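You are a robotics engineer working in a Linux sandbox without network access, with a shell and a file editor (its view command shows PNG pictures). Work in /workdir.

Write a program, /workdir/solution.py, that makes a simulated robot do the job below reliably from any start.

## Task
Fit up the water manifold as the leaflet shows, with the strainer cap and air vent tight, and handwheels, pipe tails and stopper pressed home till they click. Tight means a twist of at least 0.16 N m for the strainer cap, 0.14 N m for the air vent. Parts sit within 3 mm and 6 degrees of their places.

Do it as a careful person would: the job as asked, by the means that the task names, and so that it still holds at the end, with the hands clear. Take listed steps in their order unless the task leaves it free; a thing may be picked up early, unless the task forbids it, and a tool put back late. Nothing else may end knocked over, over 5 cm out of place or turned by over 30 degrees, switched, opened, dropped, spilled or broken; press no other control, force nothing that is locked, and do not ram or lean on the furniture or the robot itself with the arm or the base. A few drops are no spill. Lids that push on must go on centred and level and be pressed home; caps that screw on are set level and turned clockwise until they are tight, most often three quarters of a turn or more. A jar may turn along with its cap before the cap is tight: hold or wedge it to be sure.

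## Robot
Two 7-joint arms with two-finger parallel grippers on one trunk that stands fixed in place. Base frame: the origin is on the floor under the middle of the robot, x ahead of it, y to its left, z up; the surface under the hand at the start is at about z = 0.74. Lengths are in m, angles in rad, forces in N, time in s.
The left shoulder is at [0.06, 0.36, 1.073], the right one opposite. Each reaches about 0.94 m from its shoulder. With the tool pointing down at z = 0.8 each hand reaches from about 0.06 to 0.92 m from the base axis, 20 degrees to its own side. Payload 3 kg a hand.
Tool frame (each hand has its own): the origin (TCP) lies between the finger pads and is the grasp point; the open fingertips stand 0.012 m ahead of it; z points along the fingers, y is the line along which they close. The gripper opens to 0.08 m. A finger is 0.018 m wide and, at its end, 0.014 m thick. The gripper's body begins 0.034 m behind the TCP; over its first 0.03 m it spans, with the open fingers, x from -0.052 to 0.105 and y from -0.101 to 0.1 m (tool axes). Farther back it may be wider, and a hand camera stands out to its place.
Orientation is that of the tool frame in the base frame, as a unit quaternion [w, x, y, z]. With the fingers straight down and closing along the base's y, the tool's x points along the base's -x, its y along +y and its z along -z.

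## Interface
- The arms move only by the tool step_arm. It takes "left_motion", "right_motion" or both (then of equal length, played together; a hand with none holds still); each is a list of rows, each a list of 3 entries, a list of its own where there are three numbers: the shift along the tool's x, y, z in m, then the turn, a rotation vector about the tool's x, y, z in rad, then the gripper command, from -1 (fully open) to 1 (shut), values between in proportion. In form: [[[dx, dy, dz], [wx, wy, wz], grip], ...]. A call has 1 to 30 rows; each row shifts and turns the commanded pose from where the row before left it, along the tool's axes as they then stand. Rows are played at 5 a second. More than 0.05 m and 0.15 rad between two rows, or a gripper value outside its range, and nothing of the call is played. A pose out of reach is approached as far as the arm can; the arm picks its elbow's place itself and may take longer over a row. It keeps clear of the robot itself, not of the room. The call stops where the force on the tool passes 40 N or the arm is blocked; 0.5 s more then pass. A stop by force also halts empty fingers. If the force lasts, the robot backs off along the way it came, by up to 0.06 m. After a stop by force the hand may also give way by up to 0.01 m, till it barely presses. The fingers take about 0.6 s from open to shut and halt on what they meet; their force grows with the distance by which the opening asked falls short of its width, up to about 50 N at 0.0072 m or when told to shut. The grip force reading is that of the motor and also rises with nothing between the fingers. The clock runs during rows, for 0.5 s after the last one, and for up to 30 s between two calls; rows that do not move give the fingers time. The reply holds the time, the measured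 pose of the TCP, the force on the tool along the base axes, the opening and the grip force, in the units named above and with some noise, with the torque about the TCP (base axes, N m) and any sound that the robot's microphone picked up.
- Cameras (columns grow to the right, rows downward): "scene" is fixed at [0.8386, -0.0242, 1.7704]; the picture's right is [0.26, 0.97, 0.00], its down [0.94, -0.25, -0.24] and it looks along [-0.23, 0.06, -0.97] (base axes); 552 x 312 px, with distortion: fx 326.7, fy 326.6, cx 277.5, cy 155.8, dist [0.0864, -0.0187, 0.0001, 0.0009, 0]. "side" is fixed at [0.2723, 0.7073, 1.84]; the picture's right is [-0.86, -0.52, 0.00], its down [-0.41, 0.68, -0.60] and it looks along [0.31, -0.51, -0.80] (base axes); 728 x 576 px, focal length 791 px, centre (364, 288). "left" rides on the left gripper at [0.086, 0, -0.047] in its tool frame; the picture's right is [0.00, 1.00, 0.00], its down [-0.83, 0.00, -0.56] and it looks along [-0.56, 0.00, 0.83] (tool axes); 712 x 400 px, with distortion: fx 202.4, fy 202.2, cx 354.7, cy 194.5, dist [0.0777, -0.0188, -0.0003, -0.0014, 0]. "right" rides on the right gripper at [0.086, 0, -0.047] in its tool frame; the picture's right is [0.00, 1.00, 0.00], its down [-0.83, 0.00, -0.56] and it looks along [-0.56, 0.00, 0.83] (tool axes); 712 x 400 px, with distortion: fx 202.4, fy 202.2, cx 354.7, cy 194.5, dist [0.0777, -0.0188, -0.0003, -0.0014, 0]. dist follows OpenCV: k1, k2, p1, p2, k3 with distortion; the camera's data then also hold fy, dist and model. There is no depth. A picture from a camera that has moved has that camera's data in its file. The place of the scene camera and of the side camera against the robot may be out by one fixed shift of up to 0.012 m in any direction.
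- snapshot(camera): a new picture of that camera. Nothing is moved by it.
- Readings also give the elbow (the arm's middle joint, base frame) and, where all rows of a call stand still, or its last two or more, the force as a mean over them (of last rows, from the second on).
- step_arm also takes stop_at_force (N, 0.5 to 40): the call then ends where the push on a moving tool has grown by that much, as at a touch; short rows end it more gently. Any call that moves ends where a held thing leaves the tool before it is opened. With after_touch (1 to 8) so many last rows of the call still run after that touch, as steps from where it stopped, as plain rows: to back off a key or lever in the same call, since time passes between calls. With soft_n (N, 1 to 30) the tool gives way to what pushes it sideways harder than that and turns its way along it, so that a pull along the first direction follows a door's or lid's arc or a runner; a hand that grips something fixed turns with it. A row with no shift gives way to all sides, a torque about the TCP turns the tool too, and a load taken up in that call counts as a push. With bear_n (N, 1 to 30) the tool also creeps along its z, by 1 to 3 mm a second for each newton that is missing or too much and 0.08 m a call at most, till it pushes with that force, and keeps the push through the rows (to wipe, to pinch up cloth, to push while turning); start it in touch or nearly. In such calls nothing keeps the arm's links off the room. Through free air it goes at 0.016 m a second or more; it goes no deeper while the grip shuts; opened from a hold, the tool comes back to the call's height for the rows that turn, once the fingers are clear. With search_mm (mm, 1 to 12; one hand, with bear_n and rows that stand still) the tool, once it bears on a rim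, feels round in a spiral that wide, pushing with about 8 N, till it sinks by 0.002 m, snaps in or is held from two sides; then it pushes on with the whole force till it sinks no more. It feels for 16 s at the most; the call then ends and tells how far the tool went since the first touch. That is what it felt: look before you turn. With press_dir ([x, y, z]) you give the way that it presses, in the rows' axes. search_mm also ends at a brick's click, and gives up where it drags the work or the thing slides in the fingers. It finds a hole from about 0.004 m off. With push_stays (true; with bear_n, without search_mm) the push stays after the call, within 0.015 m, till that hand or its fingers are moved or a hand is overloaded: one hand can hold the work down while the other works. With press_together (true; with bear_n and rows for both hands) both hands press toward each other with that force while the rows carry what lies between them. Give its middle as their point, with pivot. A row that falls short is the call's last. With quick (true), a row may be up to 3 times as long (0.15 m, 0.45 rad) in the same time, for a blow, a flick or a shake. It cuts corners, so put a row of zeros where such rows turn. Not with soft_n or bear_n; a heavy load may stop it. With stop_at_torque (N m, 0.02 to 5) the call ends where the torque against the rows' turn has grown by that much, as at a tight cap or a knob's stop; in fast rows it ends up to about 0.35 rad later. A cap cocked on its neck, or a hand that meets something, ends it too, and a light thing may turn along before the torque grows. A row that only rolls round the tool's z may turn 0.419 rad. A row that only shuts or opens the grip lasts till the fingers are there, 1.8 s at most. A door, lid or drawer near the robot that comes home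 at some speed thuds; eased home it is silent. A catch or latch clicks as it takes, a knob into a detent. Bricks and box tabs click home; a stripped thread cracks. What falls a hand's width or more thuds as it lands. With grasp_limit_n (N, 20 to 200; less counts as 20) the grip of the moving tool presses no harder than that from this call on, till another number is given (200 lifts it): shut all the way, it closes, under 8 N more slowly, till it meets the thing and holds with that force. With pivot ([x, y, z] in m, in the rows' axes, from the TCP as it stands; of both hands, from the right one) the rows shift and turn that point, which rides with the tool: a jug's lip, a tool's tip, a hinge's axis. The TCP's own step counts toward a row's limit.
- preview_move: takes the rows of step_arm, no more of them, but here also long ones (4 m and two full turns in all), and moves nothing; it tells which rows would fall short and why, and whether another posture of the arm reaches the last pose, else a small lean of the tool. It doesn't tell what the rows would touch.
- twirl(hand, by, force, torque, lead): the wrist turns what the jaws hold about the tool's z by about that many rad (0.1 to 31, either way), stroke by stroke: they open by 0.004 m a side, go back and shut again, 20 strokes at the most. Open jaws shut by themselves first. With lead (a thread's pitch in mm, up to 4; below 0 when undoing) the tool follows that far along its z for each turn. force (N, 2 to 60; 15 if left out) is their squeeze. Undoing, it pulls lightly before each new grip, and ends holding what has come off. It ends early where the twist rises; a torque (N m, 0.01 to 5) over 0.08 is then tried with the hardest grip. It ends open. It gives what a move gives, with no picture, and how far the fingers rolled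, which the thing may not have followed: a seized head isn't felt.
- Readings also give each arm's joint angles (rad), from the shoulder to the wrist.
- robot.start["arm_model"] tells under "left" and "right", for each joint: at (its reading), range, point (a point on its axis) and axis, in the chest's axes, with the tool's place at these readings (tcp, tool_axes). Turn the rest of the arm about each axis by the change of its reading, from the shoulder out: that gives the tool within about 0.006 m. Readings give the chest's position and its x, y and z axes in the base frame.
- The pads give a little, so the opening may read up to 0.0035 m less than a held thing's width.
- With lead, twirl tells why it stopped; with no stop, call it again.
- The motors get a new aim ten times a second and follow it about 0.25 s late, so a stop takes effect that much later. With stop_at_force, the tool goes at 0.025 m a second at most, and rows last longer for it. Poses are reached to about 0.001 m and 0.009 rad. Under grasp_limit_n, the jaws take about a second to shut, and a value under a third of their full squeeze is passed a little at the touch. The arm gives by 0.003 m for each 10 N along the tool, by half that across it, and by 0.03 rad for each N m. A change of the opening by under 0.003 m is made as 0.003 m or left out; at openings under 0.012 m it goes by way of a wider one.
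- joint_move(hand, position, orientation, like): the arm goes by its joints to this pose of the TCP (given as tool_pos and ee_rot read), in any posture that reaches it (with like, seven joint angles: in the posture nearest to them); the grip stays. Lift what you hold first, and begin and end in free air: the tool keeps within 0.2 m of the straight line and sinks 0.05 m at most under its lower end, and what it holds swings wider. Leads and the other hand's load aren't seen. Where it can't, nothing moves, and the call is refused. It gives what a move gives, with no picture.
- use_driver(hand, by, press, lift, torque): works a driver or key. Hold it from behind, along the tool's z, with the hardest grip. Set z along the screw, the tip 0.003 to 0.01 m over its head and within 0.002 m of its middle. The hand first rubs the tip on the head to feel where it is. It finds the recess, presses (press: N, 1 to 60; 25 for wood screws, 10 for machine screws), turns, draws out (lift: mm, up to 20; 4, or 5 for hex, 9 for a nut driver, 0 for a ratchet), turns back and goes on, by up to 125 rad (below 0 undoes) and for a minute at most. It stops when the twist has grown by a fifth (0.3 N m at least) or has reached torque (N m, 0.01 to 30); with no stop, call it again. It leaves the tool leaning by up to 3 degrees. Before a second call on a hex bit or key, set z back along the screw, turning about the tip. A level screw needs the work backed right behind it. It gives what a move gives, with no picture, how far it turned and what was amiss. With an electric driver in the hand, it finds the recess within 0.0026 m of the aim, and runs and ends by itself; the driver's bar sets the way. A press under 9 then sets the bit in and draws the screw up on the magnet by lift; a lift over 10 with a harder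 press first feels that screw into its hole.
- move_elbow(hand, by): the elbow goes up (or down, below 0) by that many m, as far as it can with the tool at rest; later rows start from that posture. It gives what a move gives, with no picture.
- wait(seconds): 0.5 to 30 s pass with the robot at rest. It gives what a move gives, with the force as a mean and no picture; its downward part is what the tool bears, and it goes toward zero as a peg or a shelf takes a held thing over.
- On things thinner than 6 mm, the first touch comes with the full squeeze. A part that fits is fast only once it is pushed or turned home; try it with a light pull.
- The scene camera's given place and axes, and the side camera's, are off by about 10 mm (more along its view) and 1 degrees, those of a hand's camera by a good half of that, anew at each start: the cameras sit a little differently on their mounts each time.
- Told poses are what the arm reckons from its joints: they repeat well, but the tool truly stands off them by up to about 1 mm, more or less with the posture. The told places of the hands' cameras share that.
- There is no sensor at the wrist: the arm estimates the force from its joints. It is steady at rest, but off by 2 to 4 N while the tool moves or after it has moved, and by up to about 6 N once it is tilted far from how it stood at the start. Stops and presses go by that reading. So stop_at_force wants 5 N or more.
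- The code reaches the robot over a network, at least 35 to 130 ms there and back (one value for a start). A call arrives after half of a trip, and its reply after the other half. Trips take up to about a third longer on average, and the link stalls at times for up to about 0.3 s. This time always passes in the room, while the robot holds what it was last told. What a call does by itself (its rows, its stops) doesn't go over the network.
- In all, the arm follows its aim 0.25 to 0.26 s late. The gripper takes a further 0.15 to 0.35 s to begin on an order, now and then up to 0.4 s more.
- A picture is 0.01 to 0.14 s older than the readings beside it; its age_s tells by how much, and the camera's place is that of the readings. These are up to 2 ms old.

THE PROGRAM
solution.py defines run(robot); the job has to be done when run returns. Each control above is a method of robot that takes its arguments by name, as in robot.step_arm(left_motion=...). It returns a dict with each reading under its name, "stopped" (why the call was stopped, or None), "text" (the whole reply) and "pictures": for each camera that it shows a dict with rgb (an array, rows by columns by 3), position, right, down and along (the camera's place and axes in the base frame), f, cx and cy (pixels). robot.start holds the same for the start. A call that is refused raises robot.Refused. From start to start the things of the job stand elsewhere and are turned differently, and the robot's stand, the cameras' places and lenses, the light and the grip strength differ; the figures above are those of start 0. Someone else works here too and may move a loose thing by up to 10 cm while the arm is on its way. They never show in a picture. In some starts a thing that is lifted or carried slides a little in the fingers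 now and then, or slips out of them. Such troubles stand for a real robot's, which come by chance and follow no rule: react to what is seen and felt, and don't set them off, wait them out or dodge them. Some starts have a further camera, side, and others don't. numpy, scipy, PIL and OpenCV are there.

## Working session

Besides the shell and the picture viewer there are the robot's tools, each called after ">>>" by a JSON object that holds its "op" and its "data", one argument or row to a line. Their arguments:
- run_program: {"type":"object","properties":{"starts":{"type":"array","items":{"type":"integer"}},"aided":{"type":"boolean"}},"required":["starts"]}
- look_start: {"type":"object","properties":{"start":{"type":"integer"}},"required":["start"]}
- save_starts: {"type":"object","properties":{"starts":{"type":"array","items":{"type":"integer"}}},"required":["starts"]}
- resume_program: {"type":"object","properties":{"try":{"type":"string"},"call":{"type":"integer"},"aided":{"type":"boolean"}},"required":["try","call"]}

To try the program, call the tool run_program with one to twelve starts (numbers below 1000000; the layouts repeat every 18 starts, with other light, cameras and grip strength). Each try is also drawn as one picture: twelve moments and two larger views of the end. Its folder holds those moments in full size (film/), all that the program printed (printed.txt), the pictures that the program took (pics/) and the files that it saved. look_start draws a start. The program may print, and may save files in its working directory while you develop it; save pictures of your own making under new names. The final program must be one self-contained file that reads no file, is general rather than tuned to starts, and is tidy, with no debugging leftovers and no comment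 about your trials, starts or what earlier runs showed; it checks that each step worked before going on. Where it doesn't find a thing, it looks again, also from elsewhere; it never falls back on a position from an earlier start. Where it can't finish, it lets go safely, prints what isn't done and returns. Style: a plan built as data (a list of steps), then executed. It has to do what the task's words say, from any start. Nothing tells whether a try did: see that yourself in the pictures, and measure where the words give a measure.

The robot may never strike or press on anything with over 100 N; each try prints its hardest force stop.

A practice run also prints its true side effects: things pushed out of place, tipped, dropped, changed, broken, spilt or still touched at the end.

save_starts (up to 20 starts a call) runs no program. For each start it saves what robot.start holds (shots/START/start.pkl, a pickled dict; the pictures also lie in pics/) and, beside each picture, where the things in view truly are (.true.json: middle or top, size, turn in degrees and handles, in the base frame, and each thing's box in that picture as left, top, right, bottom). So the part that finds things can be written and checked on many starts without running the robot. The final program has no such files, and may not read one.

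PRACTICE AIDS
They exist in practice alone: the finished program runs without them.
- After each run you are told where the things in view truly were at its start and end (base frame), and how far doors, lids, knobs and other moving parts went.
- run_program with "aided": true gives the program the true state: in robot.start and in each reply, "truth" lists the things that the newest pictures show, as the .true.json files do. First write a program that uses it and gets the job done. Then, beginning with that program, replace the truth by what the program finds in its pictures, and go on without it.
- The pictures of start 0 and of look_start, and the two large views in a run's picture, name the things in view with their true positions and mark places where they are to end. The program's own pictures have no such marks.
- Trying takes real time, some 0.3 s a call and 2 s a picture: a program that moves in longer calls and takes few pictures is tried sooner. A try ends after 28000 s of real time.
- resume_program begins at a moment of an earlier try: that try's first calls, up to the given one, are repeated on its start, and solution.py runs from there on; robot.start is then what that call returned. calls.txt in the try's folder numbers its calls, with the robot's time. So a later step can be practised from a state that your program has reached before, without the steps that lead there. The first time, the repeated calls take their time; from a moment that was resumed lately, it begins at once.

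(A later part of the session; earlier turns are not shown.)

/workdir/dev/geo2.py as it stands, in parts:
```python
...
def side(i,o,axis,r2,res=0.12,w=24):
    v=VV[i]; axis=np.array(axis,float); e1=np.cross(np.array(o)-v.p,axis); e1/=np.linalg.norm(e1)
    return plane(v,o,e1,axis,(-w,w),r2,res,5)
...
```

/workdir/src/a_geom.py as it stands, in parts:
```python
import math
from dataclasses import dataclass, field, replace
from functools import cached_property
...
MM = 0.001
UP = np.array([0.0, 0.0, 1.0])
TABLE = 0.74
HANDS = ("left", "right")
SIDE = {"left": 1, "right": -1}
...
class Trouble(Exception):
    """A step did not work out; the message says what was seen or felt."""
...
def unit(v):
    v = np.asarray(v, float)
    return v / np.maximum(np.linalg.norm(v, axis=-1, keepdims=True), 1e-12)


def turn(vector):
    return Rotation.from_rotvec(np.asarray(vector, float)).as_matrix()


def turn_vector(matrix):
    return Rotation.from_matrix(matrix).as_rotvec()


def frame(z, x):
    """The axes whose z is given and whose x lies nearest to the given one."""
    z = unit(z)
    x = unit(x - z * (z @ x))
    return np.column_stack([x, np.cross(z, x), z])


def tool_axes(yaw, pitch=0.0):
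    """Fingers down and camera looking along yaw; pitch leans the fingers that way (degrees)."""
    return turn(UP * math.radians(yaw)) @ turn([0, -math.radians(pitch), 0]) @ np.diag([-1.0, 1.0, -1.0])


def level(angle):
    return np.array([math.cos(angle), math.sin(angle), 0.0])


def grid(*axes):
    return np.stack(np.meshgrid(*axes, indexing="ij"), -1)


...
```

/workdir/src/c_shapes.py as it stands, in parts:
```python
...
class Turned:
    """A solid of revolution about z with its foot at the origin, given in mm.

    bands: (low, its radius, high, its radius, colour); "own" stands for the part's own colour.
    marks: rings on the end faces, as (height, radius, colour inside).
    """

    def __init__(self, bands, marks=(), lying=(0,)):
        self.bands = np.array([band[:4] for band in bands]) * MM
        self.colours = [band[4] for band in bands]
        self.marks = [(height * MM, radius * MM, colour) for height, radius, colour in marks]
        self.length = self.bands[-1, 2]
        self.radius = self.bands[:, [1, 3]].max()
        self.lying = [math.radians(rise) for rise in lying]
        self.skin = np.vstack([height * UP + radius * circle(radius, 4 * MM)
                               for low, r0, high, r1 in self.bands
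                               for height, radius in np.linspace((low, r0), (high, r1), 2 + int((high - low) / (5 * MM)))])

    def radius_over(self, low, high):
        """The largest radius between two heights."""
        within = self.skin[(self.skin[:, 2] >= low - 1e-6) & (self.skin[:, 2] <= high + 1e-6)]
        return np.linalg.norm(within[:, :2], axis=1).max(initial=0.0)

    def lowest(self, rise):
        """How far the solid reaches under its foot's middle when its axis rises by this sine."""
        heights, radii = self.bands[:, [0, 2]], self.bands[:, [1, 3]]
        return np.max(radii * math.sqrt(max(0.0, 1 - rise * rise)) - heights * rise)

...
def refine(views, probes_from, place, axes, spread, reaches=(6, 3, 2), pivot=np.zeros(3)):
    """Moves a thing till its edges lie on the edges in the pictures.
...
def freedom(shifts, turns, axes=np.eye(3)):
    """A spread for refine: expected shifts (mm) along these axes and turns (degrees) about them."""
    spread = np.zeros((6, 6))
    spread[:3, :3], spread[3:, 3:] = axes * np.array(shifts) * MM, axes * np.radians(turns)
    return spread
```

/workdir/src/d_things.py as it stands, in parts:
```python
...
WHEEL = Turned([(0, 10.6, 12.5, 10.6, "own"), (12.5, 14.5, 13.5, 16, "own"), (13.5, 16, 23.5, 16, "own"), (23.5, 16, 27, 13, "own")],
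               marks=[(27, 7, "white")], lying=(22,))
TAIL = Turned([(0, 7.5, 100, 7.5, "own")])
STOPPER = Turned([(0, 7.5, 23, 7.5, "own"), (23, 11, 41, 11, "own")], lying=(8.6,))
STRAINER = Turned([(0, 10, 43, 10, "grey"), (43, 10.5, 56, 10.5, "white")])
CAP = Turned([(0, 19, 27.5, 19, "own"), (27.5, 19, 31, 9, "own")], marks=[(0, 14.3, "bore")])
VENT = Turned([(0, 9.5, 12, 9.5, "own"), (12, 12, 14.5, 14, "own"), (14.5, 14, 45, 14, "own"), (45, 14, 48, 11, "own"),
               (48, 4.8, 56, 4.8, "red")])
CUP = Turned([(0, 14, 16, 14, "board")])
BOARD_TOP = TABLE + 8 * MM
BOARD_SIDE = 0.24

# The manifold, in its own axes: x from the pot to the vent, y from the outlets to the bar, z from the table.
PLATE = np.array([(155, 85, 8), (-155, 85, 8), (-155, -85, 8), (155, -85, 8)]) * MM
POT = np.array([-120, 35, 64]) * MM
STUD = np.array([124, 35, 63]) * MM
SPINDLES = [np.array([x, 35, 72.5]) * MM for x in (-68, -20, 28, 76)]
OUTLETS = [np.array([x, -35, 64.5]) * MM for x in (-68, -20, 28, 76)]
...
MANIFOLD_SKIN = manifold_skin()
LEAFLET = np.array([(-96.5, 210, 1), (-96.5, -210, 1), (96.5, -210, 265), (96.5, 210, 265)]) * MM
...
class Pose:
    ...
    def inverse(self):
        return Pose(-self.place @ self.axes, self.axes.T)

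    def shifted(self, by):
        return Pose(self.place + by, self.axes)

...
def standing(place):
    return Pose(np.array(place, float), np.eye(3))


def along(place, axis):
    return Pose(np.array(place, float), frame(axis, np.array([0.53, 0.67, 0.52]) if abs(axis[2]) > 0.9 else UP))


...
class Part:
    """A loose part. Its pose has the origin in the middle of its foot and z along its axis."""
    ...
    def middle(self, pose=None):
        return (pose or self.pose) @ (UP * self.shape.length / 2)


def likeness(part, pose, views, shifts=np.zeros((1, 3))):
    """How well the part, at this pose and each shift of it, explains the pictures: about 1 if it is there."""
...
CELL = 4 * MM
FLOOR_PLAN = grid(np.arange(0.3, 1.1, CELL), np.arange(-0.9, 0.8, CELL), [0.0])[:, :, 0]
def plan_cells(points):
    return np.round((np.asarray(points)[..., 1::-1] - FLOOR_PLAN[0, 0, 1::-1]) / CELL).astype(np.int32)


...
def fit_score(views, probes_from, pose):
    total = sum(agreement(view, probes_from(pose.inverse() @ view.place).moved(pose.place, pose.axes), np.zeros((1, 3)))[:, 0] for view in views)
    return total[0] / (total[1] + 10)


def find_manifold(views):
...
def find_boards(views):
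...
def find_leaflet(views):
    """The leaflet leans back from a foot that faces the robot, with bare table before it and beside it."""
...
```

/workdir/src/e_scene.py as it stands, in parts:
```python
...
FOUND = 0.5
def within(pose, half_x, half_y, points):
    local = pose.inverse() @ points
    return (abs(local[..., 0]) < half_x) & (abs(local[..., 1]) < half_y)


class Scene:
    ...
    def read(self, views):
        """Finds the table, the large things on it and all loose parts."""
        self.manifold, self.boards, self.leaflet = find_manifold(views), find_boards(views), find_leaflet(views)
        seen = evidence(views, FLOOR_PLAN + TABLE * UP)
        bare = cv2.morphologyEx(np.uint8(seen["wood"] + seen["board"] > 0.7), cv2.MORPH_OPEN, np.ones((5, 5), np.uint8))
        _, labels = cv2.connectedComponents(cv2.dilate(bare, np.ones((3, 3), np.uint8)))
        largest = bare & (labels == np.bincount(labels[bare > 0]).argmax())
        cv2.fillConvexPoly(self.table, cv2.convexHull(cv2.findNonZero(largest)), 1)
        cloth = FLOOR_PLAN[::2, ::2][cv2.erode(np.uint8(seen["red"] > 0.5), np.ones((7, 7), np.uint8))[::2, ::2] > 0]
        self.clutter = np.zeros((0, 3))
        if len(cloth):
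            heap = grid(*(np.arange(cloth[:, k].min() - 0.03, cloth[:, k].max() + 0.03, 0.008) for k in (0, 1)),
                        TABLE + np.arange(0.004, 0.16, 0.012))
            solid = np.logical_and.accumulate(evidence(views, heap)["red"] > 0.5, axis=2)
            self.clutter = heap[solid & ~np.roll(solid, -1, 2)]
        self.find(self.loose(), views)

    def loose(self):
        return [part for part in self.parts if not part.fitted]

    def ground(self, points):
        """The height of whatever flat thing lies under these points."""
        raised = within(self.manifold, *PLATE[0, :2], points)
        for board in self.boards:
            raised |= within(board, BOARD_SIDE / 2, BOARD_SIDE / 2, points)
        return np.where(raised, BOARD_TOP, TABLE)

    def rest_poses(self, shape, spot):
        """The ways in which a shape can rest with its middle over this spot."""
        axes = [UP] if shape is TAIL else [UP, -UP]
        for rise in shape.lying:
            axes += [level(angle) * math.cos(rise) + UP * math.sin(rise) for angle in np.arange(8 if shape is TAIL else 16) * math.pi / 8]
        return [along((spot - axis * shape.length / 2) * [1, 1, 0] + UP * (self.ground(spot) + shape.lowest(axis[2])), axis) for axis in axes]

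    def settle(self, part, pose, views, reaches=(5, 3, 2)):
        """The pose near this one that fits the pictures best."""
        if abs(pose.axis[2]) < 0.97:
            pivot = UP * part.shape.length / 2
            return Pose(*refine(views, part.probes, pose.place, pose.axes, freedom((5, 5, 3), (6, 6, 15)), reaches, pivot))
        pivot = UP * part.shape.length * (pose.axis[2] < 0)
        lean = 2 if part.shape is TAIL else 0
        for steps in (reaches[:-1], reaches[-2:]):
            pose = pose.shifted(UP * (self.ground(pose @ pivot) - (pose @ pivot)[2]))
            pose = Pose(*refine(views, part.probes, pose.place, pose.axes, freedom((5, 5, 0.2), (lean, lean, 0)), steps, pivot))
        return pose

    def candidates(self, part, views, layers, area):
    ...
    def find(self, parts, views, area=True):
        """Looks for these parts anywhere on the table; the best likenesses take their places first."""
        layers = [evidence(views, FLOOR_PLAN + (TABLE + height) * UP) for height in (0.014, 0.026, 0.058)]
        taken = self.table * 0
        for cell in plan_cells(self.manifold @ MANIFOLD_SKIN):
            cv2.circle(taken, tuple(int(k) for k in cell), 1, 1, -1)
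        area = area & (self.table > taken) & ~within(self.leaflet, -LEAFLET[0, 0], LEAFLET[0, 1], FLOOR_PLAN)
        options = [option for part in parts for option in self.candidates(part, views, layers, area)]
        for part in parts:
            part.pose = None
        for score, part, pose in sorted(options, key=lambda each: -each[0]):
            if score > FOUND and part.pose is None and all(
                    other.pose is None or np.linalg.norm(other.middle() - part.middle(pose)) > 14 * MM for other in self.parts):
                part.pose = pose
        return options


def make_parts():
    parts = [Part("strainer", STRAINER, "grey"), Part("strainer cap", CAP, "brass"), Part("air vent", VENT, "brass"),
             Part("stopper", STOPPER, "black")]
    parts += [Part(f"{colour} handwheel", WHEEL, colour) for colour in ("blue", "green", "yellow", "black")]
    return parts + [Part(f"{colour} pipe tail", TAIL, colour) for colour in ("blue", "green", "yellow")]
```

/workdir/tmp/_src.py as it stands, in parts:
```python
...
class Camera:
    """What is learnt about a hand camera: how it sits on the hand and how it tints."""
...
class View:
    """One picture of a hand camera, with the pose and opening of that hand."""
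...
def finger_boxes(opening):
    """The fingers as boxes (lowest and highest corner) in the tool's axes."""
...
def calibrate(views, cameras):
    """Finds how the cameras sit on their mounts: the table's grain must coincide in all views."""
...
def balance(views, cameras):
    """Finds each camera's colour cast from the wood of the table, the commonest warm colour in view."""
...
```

View /workdir/tmp/a.png

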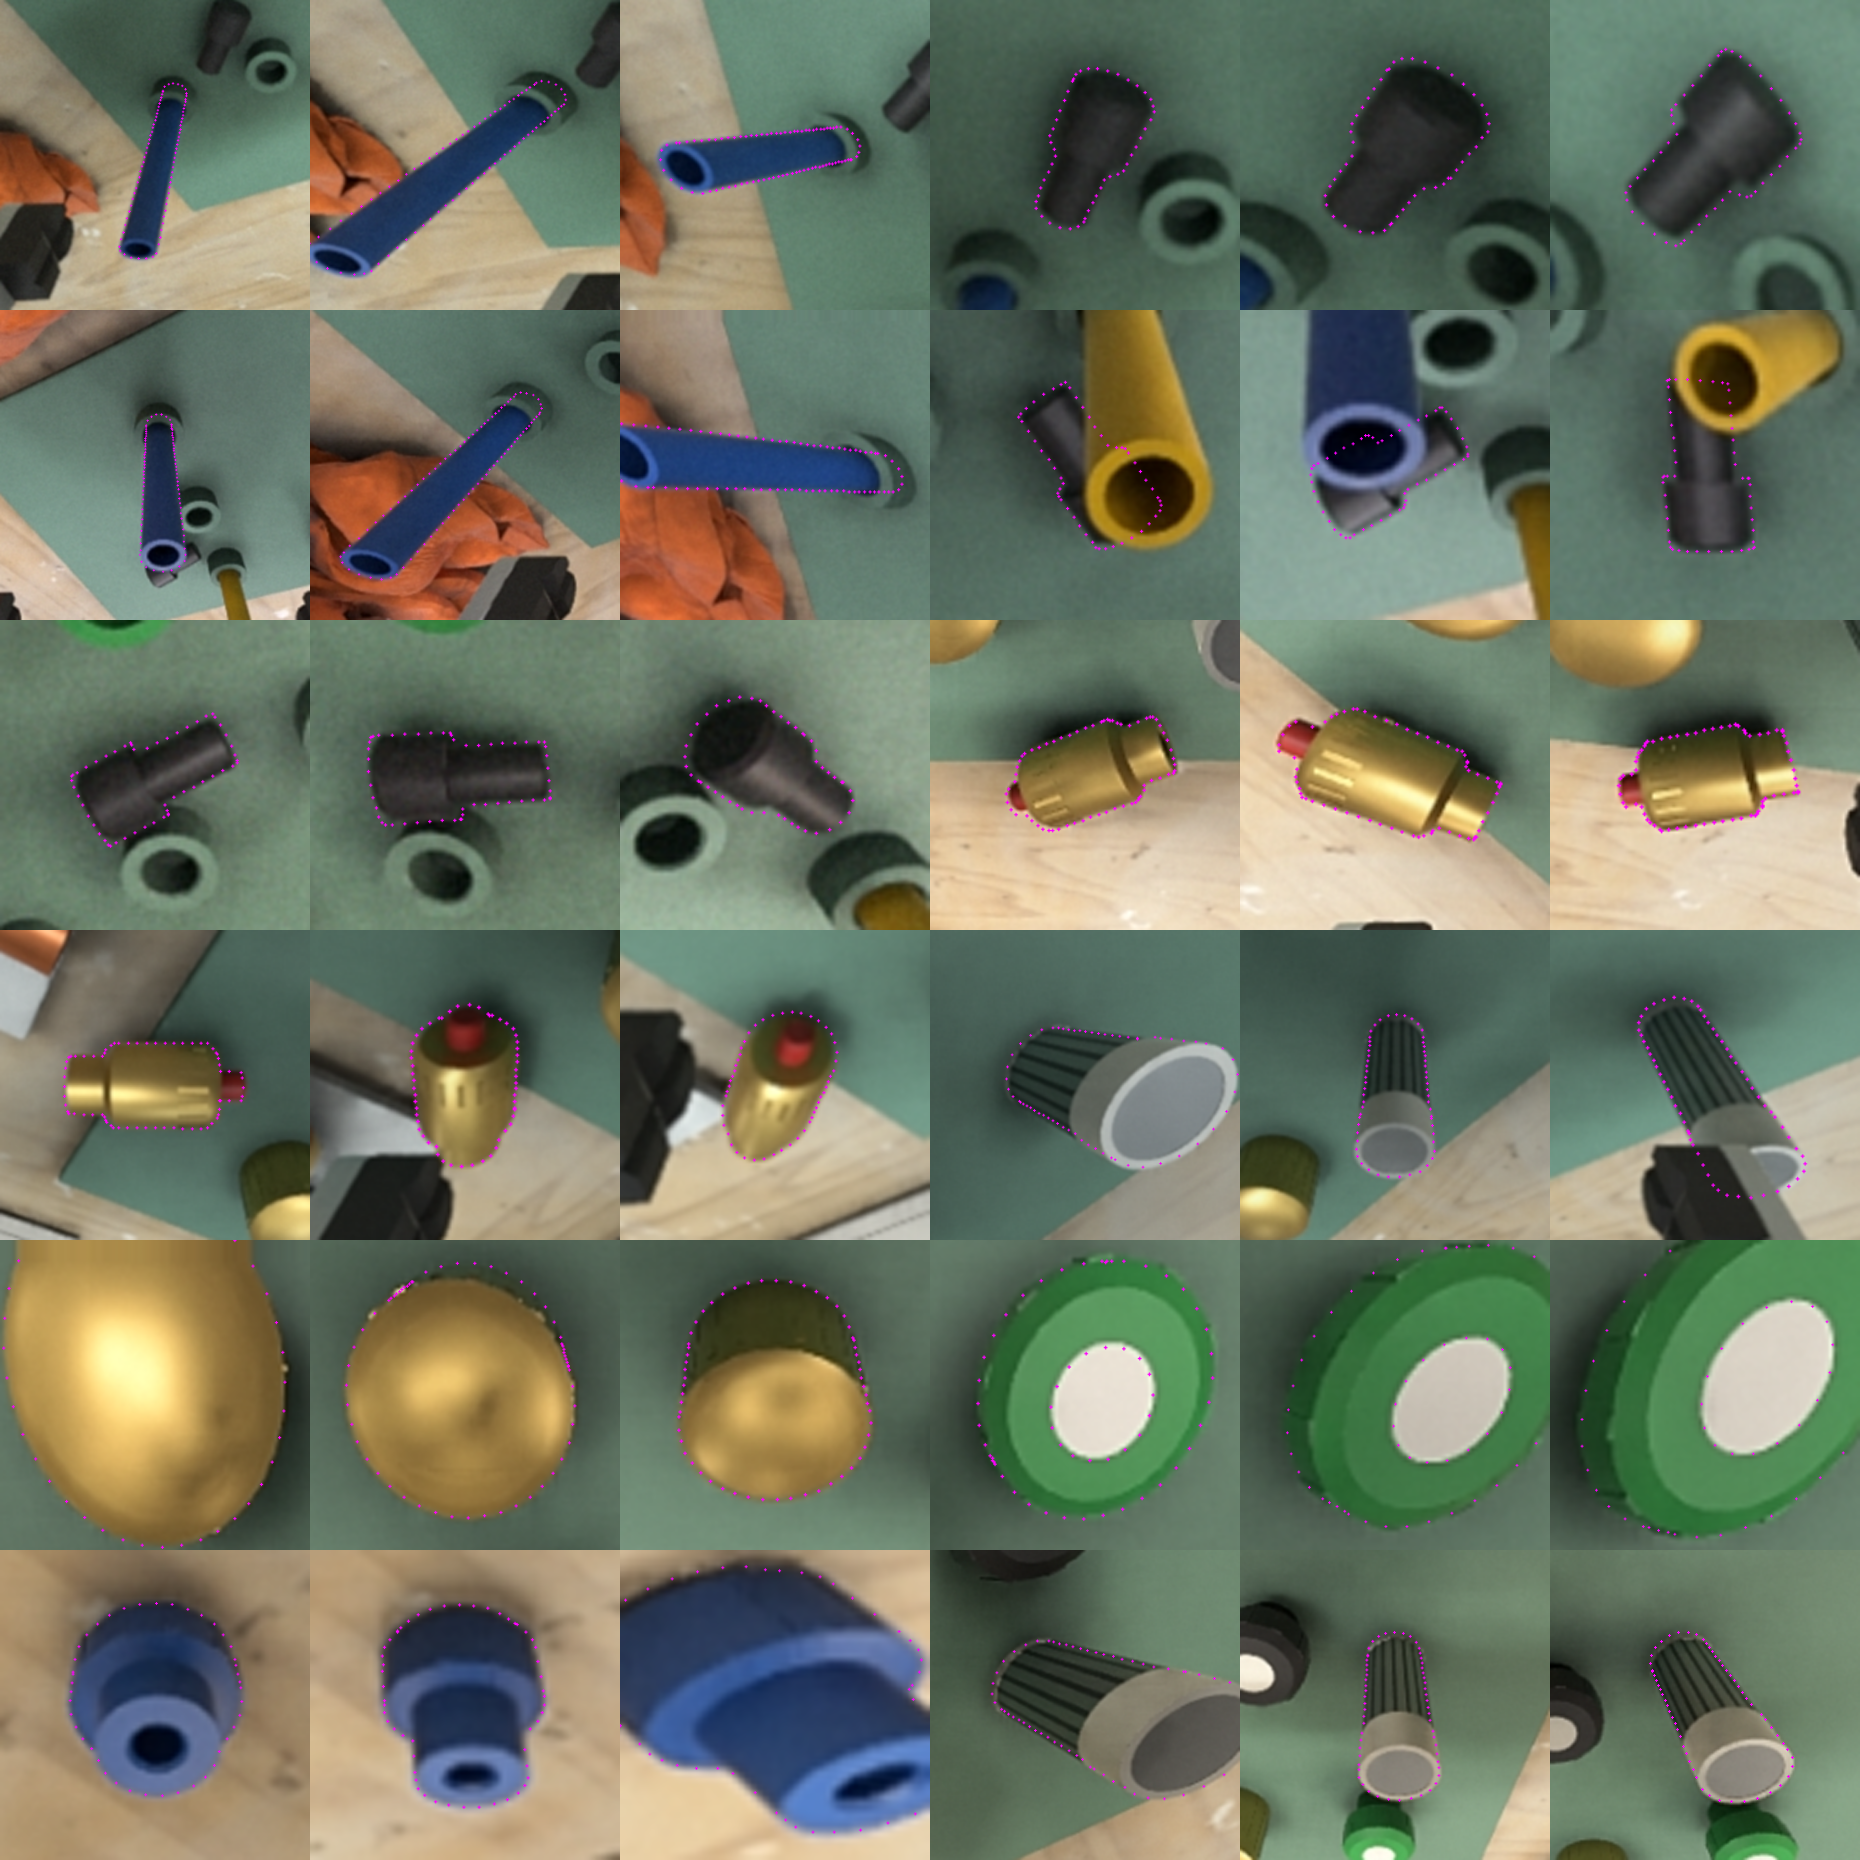

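```bash
cd /workdir && python - <<'E'
s=open('src/c_shapes.py').read()
s=s.replace('''    marks: rings on the end faces, as (height, radius, colour inside).
    """

    def __init__(self, bands, marks=(), lying=(0,)):''','''    marks: rings on the end faces, as (height, radius, colour inside).
    lying: the angles at which its axis rises when it lies on its side.
    grip, give: the heights at which it is held to be fitted, and to be handed to the other hand.
    """

    def __init__(self, bands, marks=(), lying=(0,), grip=0, give=0):
        self.grip, self.give = grip * MM, give * MM''')
a=s.index('    def radius_over'); b=s.index('    def lowest')
s=s[:a]+'''    def radii(self, heights):
        return np.interp(heights, self.bands[:, [0, 2]].ravel(), self.bands[:, [1, 3]].ravel())

'''+s[b:]
open('src/c_shapes.py','w').write(s)
s=open('src/d_things.py').read()
s=s.replace('lying=(22,))','lying=(22,), grip=23, give=2.5)').replace('100, 7.5, "own")])','100, 7.5, "own")], grip=80, give=45)').replace('lying=(8.6,))','lying=(8.6, 0), grip=36, give=9)')
s=s.replace('56, 10.5, "white")])','56, 10.5, "white")], grip=56, give=20)').replace('"bore")])','"bore")], grip=20, give=3)').replace('4.8, "red")])','4.8, "red")], grip=39, give=21)')
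open('src/d_things.py','w').write(s)
s=open('src/e_scene.py').read()
s=s.replace('''        self.find(self.loose(), views)

''','''        self.find(self.loose(), views)
        self.place_cups()

    def place_cups(self):
        """The cups are on the board that the tails stand on; their feet tell which way round it lies."""
        feet = [part.pose.place for part in self.loose() if part.shape is TAIL and part.pose and part.pose.axis[2] > 0.9]
        known = np.array(feet + list(self.cups))
        ways = [board @ Pose(np.zeros(3), turn(UP * k * math.pi / 2)) @ CUPS for board in self.boards for k in range(4)]
        if len(known) and ways:
            self.cups = max(ways, key=lambda cups: np.exp(-np.linalg.norm(known[:, None] - cups, axis=2).min(1) / 0.02).sum())

    def obstacles(self, without=None):
        """Points on everything that stands up from the table."""
        sheet = grid(np.linspace(0, 1, 24), np.linspace(0, 1, 30)).reshape(-1, 2) @ (LEAFLET[[3, 1]] - LEAFLET[0]) + LEAFLET[0]
        clouds = [self.manifold @ MANIFOLD_SKIN, self.leaflet @ sheet, self.clutter] + [cup + CUP.skin for cup in self.cups]
        return np.vstack(clouds + [part.pose @ part.shape.skin for part in self.parts if part.pose and part is not without])

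    def free_spots(self, without):
        """Spots of flat table or board, well inside the table, and how much room there is round each."""
        blocked = cv2.erode(self.table, np.ones((13, 13), np.uint8))
        columns, rows = np.clip(plan_cells(self.obstacles(without)), 0, np.array(blocked.shape[::-1]) - 1).T
        blocked[rows, columns] = 0
        blocked[within(self.manifold, *PLATE[0, :2] - 0.02, FLOOR_PLAN)] = 0
        room = cv2.distanceTransform(blocked, cv2.DIST_L2, 5) * CELL
        raised = np.uint8(self.ground(FLOOR_PLAN) > TABLE)
        flat = cv2.morphologyEx(raised, cv2.MORPH_GRADIENT, np.ones((15, 15), np.uint8)) == 0
        good = (flat & (room > 0.03))[::3, ::3]
        spots = FLOOR_PLAN[::3, ::3][good]
        return spots + self.ground(spots)[:, None] * UP, room[::3, ::3][good]

''')
s=s.replace("        return options\n","        return options\n")
open('src/e_scene.py','w').write(s)
s=open('src/d_things.py').read()
s=s.replace("BOARD_SIDE = 0.24\n","BOARD_SIDE = 0.24\nCUPS = np.array([(0, -70, 8), (0, -5, 8), (0, 60, 8), (-80, 60, 8)]) * MM\n")
open('src/d_things.py','w').write(s)
E
cat > src/f_arm.py <<'E'


# ---------------------------------------------------------------- the arms

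UPPER_ARM, FOREARM, FOREARM_KINK, WRIST_OFFSET, HAND_LENGTH = 0.3266, 0.3928, 0.2117, 0.088, 0.207
FULL_STRETCH = 0.712
ROLL_RANGE = (-3.35, 1.8)
HAND = [((-0.021, -0.103, -0.105), (0.021, 0.103, -0.034)), ((-0.054, -0.02, -0.085), (0, 0.02, -0.042)),
        ((0, -0.018, -0.1), (0.112, 0.018, -0.044)), ((-0.047, -0.047, -0.3), (0.047, 0.047, -0.1)),
        ((-0.08, -0.08, -0.155), (0, 0.08, -0.105))]


def hand_boxes(opening):
    return np.array(finger_boxes(opening) + HAND)


def box_points(boxes, spacing=1.0):
    return np.vstack([grid(*(np.linspace(a, b, 2 + int((b - a) / spacing)) for a, b in zip(*box))).reshape(-1, 3) for box in boxes])


def gap(boxes, points):
    """The least distance from the points to the boxes; below zero if one lies inside."""
    near = points[np.all((points > boxes[:, 0].min(0) - 0.03) & (points < boxes[:, 1].max(0) + 0.03), axis=1)]
    return np.maximum(boxes[:, :1] - near, near - boxes[:, 1:]).max(2).min(initial=0.03)


def angle_between(first, second):
    return float(np.linalg.norm(turn_vector(first.axes.T @ second.axes)))


class Arm:
    """One arm. Tool poses are kept in the frame of its own camera's reports."""

    def __init__(self, rig, hand):
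        self.rig, self.hand, self.side = rig, hand, SIDE[hand]
        start = rig.reply
        self.shoulder = np.array(start["chest position"]) + start["arm_model"][hand]["point"][0]
        self.camera = Camera()
        self.offset = np.zeros(3)
        self.grip = 1 - self.opening / 0.04
        self.held = self.hold = self.width = None

    def reading(self, name):
        return self.rig.reply[f"{self.hand}_{name}"]

    @property
    def opening(self):
        return min(0.08, max(0.0, float(self.reading("opening"))))

    @property
    def pose(self):
        w, x, y, z = self.reading("ee_rot")
        return Pose(np.array(self.reading("tool_pos")) + self.offset, Rotation.from_quat([x, y, z, w]).as_matrix())

    def posture(self, place, way):
        """With the elbow up and the fingers along way: shoulder to wrist, the wrist's bend, and the tool's x at no roll."""
        hub = place - HAND_LENGTH * way
        forearm = unit(hub - self.shoulder)
        for _ in range(4):
            back = unit(way * (forearm @ way) - forearm)
            line = hub + WRIST_OFFSET * back - self.shoulder
            stretch = math.sqrt(line @ line)
            dip = math.acos(min(1, (stretch ** 2 + FOREARM ** 2 - UPPER_ARM ** 2) / (2 * stretch * FOREARM))) + FOREARM_KINK
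            forearm = math.cos(dip) * line / stretch - math.sin(dip) * unit(UP - line * line[2] / stretch ** 2)
        return line, math.acos(np.clip(forearm @ way, -1, 1)), back

    def roll(self, pose, back=None, near=sum(ROLL_RANGE) / 2):
        back = self.posture(pose.place, pose.axis)[2] if back is None else back
        angle = self.side * math.atan2(back @ pose.axes[:, 1], back @ pose.axes[:, 0])
        return (angle - near + math.pi) % (2 * math.pi) - math.pi + near

    def strain(self, pose):
        """0 for a pose that the arm takes with ease, more near its limits, infinite beyond them."""
        line, bend, back = self.posture(pose.place, pose.axis)
        stretch, roll = np.linalg.norm(line), self.roll(pose, back)
        spare = min(roll - ROLL_RANGE[0], ROLL_RANGE[1] - roll)
        if not 0.3 < stretch < FULL_STRETCH or spare < 0 or not 0.35 < bend < 2.5:
            return math.inf
        return (max(0, stretch - 0.675) / 0.025) ** 2 + max(0, 0.5 - spare) + 3 * max(0, 0.6 - bend)

    def path(self, start, end, stride=0.04):
        """Poses from start to end, a row apart, along which the last joint turns evenly and stays in its range."""
        rolls = self.roll(start, near=self.reading("joint angles")[6]), self.roll(end)
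        swing = np.cross(start.axis, end.axis)
        swing = unit(swing) * math.atan2(np.linalg.norm(swing), start.axis @ end.axis)
        count = 1 + int(max(np.linalg.norm(end.place - start.place) / stride, abs(rolls[1] - rolls[0]) / 0.13, np.linalg.norm(swing) / 0.13))
        for count in (count, int(1.4 * count) + 1, 2 * count + 1, 4 * count, 12 * count):
            poses = []
            for share in np.arange(1, count) / count:
                place, way = start.place + share * (end.place - start.place), turn(share * swing) @ start.axis
                line, _, back = self.posture(place, way)
                place = place - unit(line) * max(0.0, np.linalg.norm(line) - FULL_STRETCH)
                poses.append(Pose(place, frame(way, turn(-self.side * way * np.interp(share, (0, 1), rolls)) @ back)))
            poses.append(end)
            if all(angle_between(a, b) < 0.148 and np.linalg.norm(a.place - b.place) < 0.049 for a, b in zip([start] + poses, poses)):
                return poses
        raise Trouble(f"the {self.hand} arm has no smooth way to its next pose")

    def step(self, rows, **options):
        reply = self.rig.call("step_arm", **{f"{self.hand}_motion": [[list(map(float, shift)), list(map(float, spin)), self.grip]
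                                                                     for shift, spin in rows]}, **options)
        self.check_hold()
        return reply

    def check_hold(self):
        if self.held and self.opening < self.width - 8 * MM:
            part, self.held = self.held, None
            part.pose = None
            raise Trouble(f"the {part.name} is no longer between the fingers")

    def play(self, poses, **options):
        """Goes through the poses; tells why it stopped short, or None."""
        rows = [((b.place - a.place) @ a.axes, turn_vector(a.axes.T @ b.axes)) for a, b in zip([self.pose] + poses, poses)]
        rows.append((np.zeros(3), np.zeros(3)))
        for first in range(0, len(rows), 30):
            stopped = self.step(rows[first:first + 30], **options)["stopped"]
            if stopped:
                return stopped
        return None

    def line(self, end, stride=0.03, **options):
        """Goes straight to a pose that is turned little from the present one."""
        start = self.pose
        spin = turn_vector(start.axes.T @ end.axes)
        count = 1 + int(max(np.linalg.norm(end.place - start.place) / stride, np.linalg.norm(spin) / 0.1))
        return self.play([Pose(start.place + k / count * (end.place - start.place), start.axes @ turn(k / count * spin))
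                          for k in range(1, count + 1)], **options)

    def shift(self, by, **options):
        return self.line(self.pose.shifted(by), **options)

    def rest(self, rows=2, **options):
        return self.step([(np.zeros(3), np.zeros(3))] * rows, **options)

    def open(self, width):
        self.held = None
        self.grip = float(np.clip(1 - width / 0.04, -1, 1))
        self.rest(1)

    def shut(self, width):
        """Shuts the fingers; tells whether they met something of about this width."""
        self.grip = 1.0
        self.rest(1)
        return -4.5 * MM < self.opening - width < 2.5 * MM

    def look(self):
        view = View(self.rig.robot.snapshot(camera=self.hand)["pictures"][self.hand], self.camera, self.opening)
        view.reading = self.pose.shifted(-self.offset)
        self.offset = view.tool_place - view.reading.place
        return view


class Rig:
    """The robot and its latest readings."""

    def __init__(self, robot):
        self.robot, self.reply = robot, robot.start

    def call(self, control, **arguments):
        try:
            self.reply = getattr(self.robot, control)(**arguments)
        except self.robot.Refused as refusal:
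            raise Trouble(f"{control} was refused: {refusal}") from None
        return self.reply
E
cat > src/g_job.py <<'E'


# ---------------------------------------------------------------- the plan

@dataclass(frozen=True)
class Step:
    """Fit a part to a seat, whose mouth is given in the manifold's axes.

    means: "lower", "screw" or "press". entered, home: how far its foot lies under the mouth
    once it has found the seat, and at the end. twist: what counts as tight.
    """
    part: str
    mouth: np.ndarray
    means: str
    entered: float
    home: float
    twist: float = 0.0


def leaflet_plan():
    colours = ("blue", "green", "yellow", "black")
    return [
        Step("strainer", POT, "lower", 40 * MM, 40 * MM),
        Step("strainer cap", POT, "screw", 3 * MM, 8 * MM, twist=0.16),
        Step("air vent", STUD, "screw", 4 * MM, 10 * MM, twist=0.14),
        *(Step(f"{colour} handwheel", spindle, "press", 9 * MM, 10.5 * MM) for colour, spindle in zip(colours, SPINDLES)),
        Step("stopper", OUTLETS[3], "press", 19 * MM, 20.5 * MM),
        *(Step(f"{colour} pipe tail", outlet, "press", 19 * MM, 20.5 * MM) for colour, outlet in zip(colours[:3], OUTLETS)),
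    ]


# Where the left hand looks from (x, y, z, yaw, pitch); the right hand mirrors them.
SURVEY = [(0.55, 0.42, 0.95, 0, -30), (0.70, 0.42, 0.95, 0, -5), (0.68, 0.32, 0.95, 70, -20), (0.68, 0.22, 0.95, -80, -15),
          (0.68, 0.06, 0.95, 0, 0), (0.55, 0.10, 0.95, -40, -25), (0.55, 0.20, 0.93, 60, 10)]
SECOND_SURVEY = [(0.50, 0.30, 0.95, -70, -20), (0.78, 0.40, 0.96, -20, 0), (0.72, 0.45, 0.95, 90, -10), (0.72, 0.15, 0.96, -140, -10),
                 (0.60, 0.0, 0.95, 30, -15)]
PARK = (0.45, 0.50, 1.05, 0, 0)
HOVER = 0.06
YAWS = range(0, 360, 10)


# ---------------------------------------------------------------- choosing grips

@dataclass
class Grip:
    cost: float
    arm: Arm
    tool: Pose
    width: float
    opening: float


def cheapest(options):
    best = min(options, key=lambda option: option[0] if isinstance(option, tuple) else option.cost, default=None)
    return best if best and (best[0] if isinstance(best, tuple) else best.cost) < math.inf else None


def pinch(shape, hold):
    """The width at which the pads meet a part that sits so in the tool, or None if they would meet it badly."""
    if abs(hold.axis[1]) > 0.9:
        return shape.length
    heights = np.arange(0.5 * MM, shape.length, MM)
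    local = hold @ (heights[:, None] * UP)
    radii = shape.radii(heights)[(abs(local[:, 0]) < 9 * MM) & (local[:, 2] > -8 * MM) & (local[:, 2] < 11 * MM)]
    if np.sum(radii > radii.max(initial=0) - 0.6 * MM) < 6 or gap(hand_boxes(2 * radii.max() + 2 * MM), hold @ shape.skin) < -0.6 * MM:
        return None
    return 2 * radii.max()


def spun(pose, angle, about):
    spin = turn(UP * angle)
    return Pose(about + spin @ (pose.place - about), spin @ pose.axes)


def upright(pose):
    return pose.axis[2] > 0.95


def lying(pose):
    return abs(pose.axis[2]) < 0.9


class Planner:
    """Works out where the tools can go, given what is known about the table."""

    def __init__(self, scene, arms):
        self.scene, self.arms = scene, arms

    def headroom(self, tool, opening):
        corners = tool @ box_points(hand_boxes(opening))
        return np.min(corners[:, 2] - self.scene.ground(corners))

    def room(self, tool, width, obstacles):
        """The cost of tight room round a tool that holds this width, and the opening that suits it."""
        local = tool.inverse() @ obstacles
        options = []
        for spare in (8 * MM, 5 * MM, 3 * MM):
            opening = min(0.08, width + 2 * spare)
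            clear = min(gap(hand_boxes(opening), local), gap(hand_boxes(width), local))
            if clear > MM:
                options.append((2 * MM / min(clear, spare) + MM / clear, opening))
            if clear > 8 * MM:
                break
        return min(options, default=(math.inf, None))

    def tools_for(self, part, heights, pitches, yaws):
        """Tool poses whose fingers close across the part at these heights, each with its pitch and the width that they meet."""
        for height, pitch in itertools.product(heights, pitches):
            point, width = part.pose @ (UP * height), None
            for yaw in yaws:
                axes = tool_axes(yaw, pitch)
                if not lying(part.pose):
                    axes = turn(np.cross(UP, part.pose.axis * np.sign(part.pose.axis[2]))) @ axes
                tool = Pose(point, axes)
                back = max(0.0, 1.5 * MM - self.headroom(tool, 2 * part.shape.radius + 0.01)) / -tool.axis[2]
                tool = tool.shifted(-back * tool.axis)
                if width is None or back > 0:
                    width = pinch(part.shape, tool.inverse() @ part.pose)
                if width and back < 9 * MM:
                    yield tool, pitch, width, back

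    def grips(self, part, heights, pitches, yaws=YAWS):
        obstacles = self.scene.obstacles(part)
        obstacles = obstacles[np.linalg.norm(obstacles - part.middle(), axis=1) < 0.3]
        for tool, pitch, width, back in self.tools_for(part, heights, pitches, yaws):
            strains = [(arm.strain(tool) + arm.strain(tool.shifted(HOVER * UP)) / 4, arm) for arm in self.arms]
            if min(strain for strain, _ in strains) < math.inf:
                tight, opening = self.room(tool, width, obstacles)
                for strain, arm in strains:
                    if strain + tight < math.inf:
                        away = 0.1 * angle_between(arm.pose, tool) + 0.3 * np.linalg.norm(arm.pose.place - tool.place)
                        yield Grip(strain + tight + away + abs(pitch) / 20 + back / (6 * MM), arm, tool, width, opening)

    def placing(self, arm, part, hold, width, target, turns=YAWS):
        """The best tool pose that puts the held part at the target, spun any way: (cost, tool, opening)."""
        obstacles = self.scene.obstacles(part)
        obstacles = obstacles[np.linalg.norm(obstacles - target.place, axis=1) < 0.3]
        options = []
        for angle in np.radians(turns):
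            tool = spun(target @ hold.inverse(), angle, part.middle(target))
            strain = arm.strain(tool) + arm.strain(tool.shifted(HOVER * UP)) / 4
            if strain < math.inf and self.headroom(tool, width + 0.01) > 0.5 * MM:
                tight, opening = self.room(tool, width, obstacles)
                options.append((strain + tight + 0.1 * angle_between(arm.pose, tool), tool, opening))
        return cheapest(options)

    def seat(self, step):
        return standing(self.scene.manifold @ (step.mouth - UP * step.home))

    def fitting_grip(self, part, step):
        """A grip with which one arm can take the standing part and fit it, too."""
        best = {}
        for pitch in (0,) if step.means == "screw" else (0, 10, 20, 30):
            for grip in self.grips(part, [part.shape.grip], [pitch]):
                best[grip.arm, pitch] = min(best.get((grip.arm, pitch), grip), grip, key=lambda each: each.cost)
        options = []
        for grip in best.values():
            placing = self.placing(grip.arm, part, grip.tool.inverse() @ part.pose, grip.width, self.seat(step))
            if placing:
                options.append(replace(grip, cost=grip.cost + placing[0]))
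        return cheapest(options)

    def fitting_cost(self, arm, part, step):
        """How well this arm could fit the part if it stood within easy reach."""
        costs = [math.inf]
        for pitch in (0,) if step.means == "screw" else (0, 10, 20, 30):
            hold = Pose(UP * part.shape.grip, tool_axes(0, pitch)).inverse()
            placing = self.placing(arm, part, hold, 2 * part.shape.radius, self.seat(step), YAWS[::2])
            costs += [placing[0] + pitch / 20] if placing else []
        return min(costs)

    def giving_grip(self, part):
        """A grip near the foot that leaves the top to the other hand."""
        if not lying(part.pose):
            return cheapest(self.grips(part, [part.shape.give - 3.5 * MM], [0]))
        x, y, rise = part.pose.axis
        yaw, pitch = math.degrees(math.atan2(y, x)), math.degrees(math.asin(rise))
        return cheapest(self.grips(part, [part.shape.give, part.shape.give - 4 * MM], [pitch, pitch + 10, pitch + 20], [yaw]))

    def any_grip(self, part):
        shape = part.shape
        if not lying(part.pose):
            heights = [shape.grip, shape.grip + 3 * MM] if upright(part.pose) else [shape.give - 3.5 * MM, shape.give + 6 * MM]
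            return cheapest(self.grips(part, heights, (0, 10, 20, 30, 40)))
        yaw = math.degrees(math.atan2(part.pose.axis[1], part.pose.axis[0]))
        across = self.grips(part, np.linspace(4 * MM, shape.length - 4 * MM, 7), (-20, -10, 0, 10, 20, 30, 40), [yaw, yaw + 180])
        ends = self.grips(part, [shape.length / 2] if shape.length < 0.065 else [], (-20, 0, 20, 35), [yaw + 90, yaw - 90])
        return cheapest([*across, *(replace(grip, cost=grip.cost + 2) for grip in ends)])

    def resting(self, arm, axis, next_arm):
        """Where the held part is put down with this axis so that the next arm can take it: (cost, tool, opening)."""
        part = arm.held
        spots, room = self.scene.free_spots(part)
        cost = 0.06 / np.minimum(room, 0.09) + np.linalg.norm(spots - arm.pose.place, axis=1)
        for each in (arm, next_arm):
            far = np.linalg.norm((spots - each.shoulder)[:, :2], axis=1)
            cost += 30 * np.maximum(0, far - 0.72) + 10 * np.maximum(0, 0.45 - far)
        options = []
        for index in np.argsort(cost)[:60:4]:
            foot = (spots[index] - axis * part.shape.length / 2) * [1, 1, 0] + UP * (spots[index][2] + part.shape.lowest(axis[2]))
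            target, turns = along(foot, axis), YAWS[::2]
            if lying(target):
                ahead = spots[index] - next_arm.shoulder
                turns = np.degrees(math.atan2(ahead[1], ahead[0]) - math.atan2(axis[1], axis[0]) + next_arm.side * np.arange(-2.4, 1.2, 0.3))
            placing = self.placing(arm, part, arm.hold, arm.width, target, turns)
            if placing:
                options.append((placing[0] + cost[index],) + placing[1:])
        return cheapest(options)

    def handing(self, giver, taker):
        """Where the two tools meet to pass the held part: (cost, giver's tool, the taker's tool in the part's axes, opening)."""
        part, shape = giver.held, giver.held.shape
        giving = giver.hold.inverse() @ box_points(hand_boxes(giver.width), 4 * MM)
        across = giver.hold.inverse().axes[:, 1]
        takes = []
        for yaw in math.degrees(math.atan2(across[1], across[0])) + np.arange(0, 360, 90):
            for height in max(shape.grip, shape.give + 0.02) + np.arange(0, 12, 1.5) * MM:
                take = Pose(UP * height, tool_axes(yaw))
                width = pinch(shape, take.inverse())
                if width and min(gap(hand_boxes(width + extra), take.inverse() @ giving) for extra in (0, 0.008, 0.016)) > 1.5 * MM:
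                    takes.append((take, width))
                    break
        obstacles, options = self.scene.obstacles(part), []
        for rise, angle in itertools.product(np.radians((0, 15, 30, 45, 60)), np.radians(range(0, 360, 30))):
            axes = along(UP, np.array([0, taker.side * math.cos(rise), math.sin(rise)])).axes @ turn(UP * angle)
            for (take, width), height in itertools.product(takes, (0.88, 0.92, 0.96, 1.0)):
                pose = Pose(np.array([0.53, 0, height]), axes)
                tools = (giver, pose @ giver.hold.inverse()), (taker, pose @ take)
                cost = sum(arm.strain(tool) + (1 + tool.axis[2]) ** 2 for arm, tool in tools) + 8 * (height - 0.88)
                options.append((cost, tools, take, width))
        for cost, tools, take, width in sorted(options, key=lambda option: option[0]):
            if cost < math.inf and all(gap(hand_boxes(0.06), each.inverse() @ obstacles) > 0.02 and self.headroom(each, 0.06) > 0.03
                                       for _, tool in tools for each in (tool, tool.shifted(-HOVER * tool.axis))):
                return tools[0][1], take, width
        raise Trouble(f"there is no way to pass the {part.name} to the other hand")

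    def route(self, arm, end, obstacles):
        """Poses that lead up, across as low as is clear, and down to the end."""
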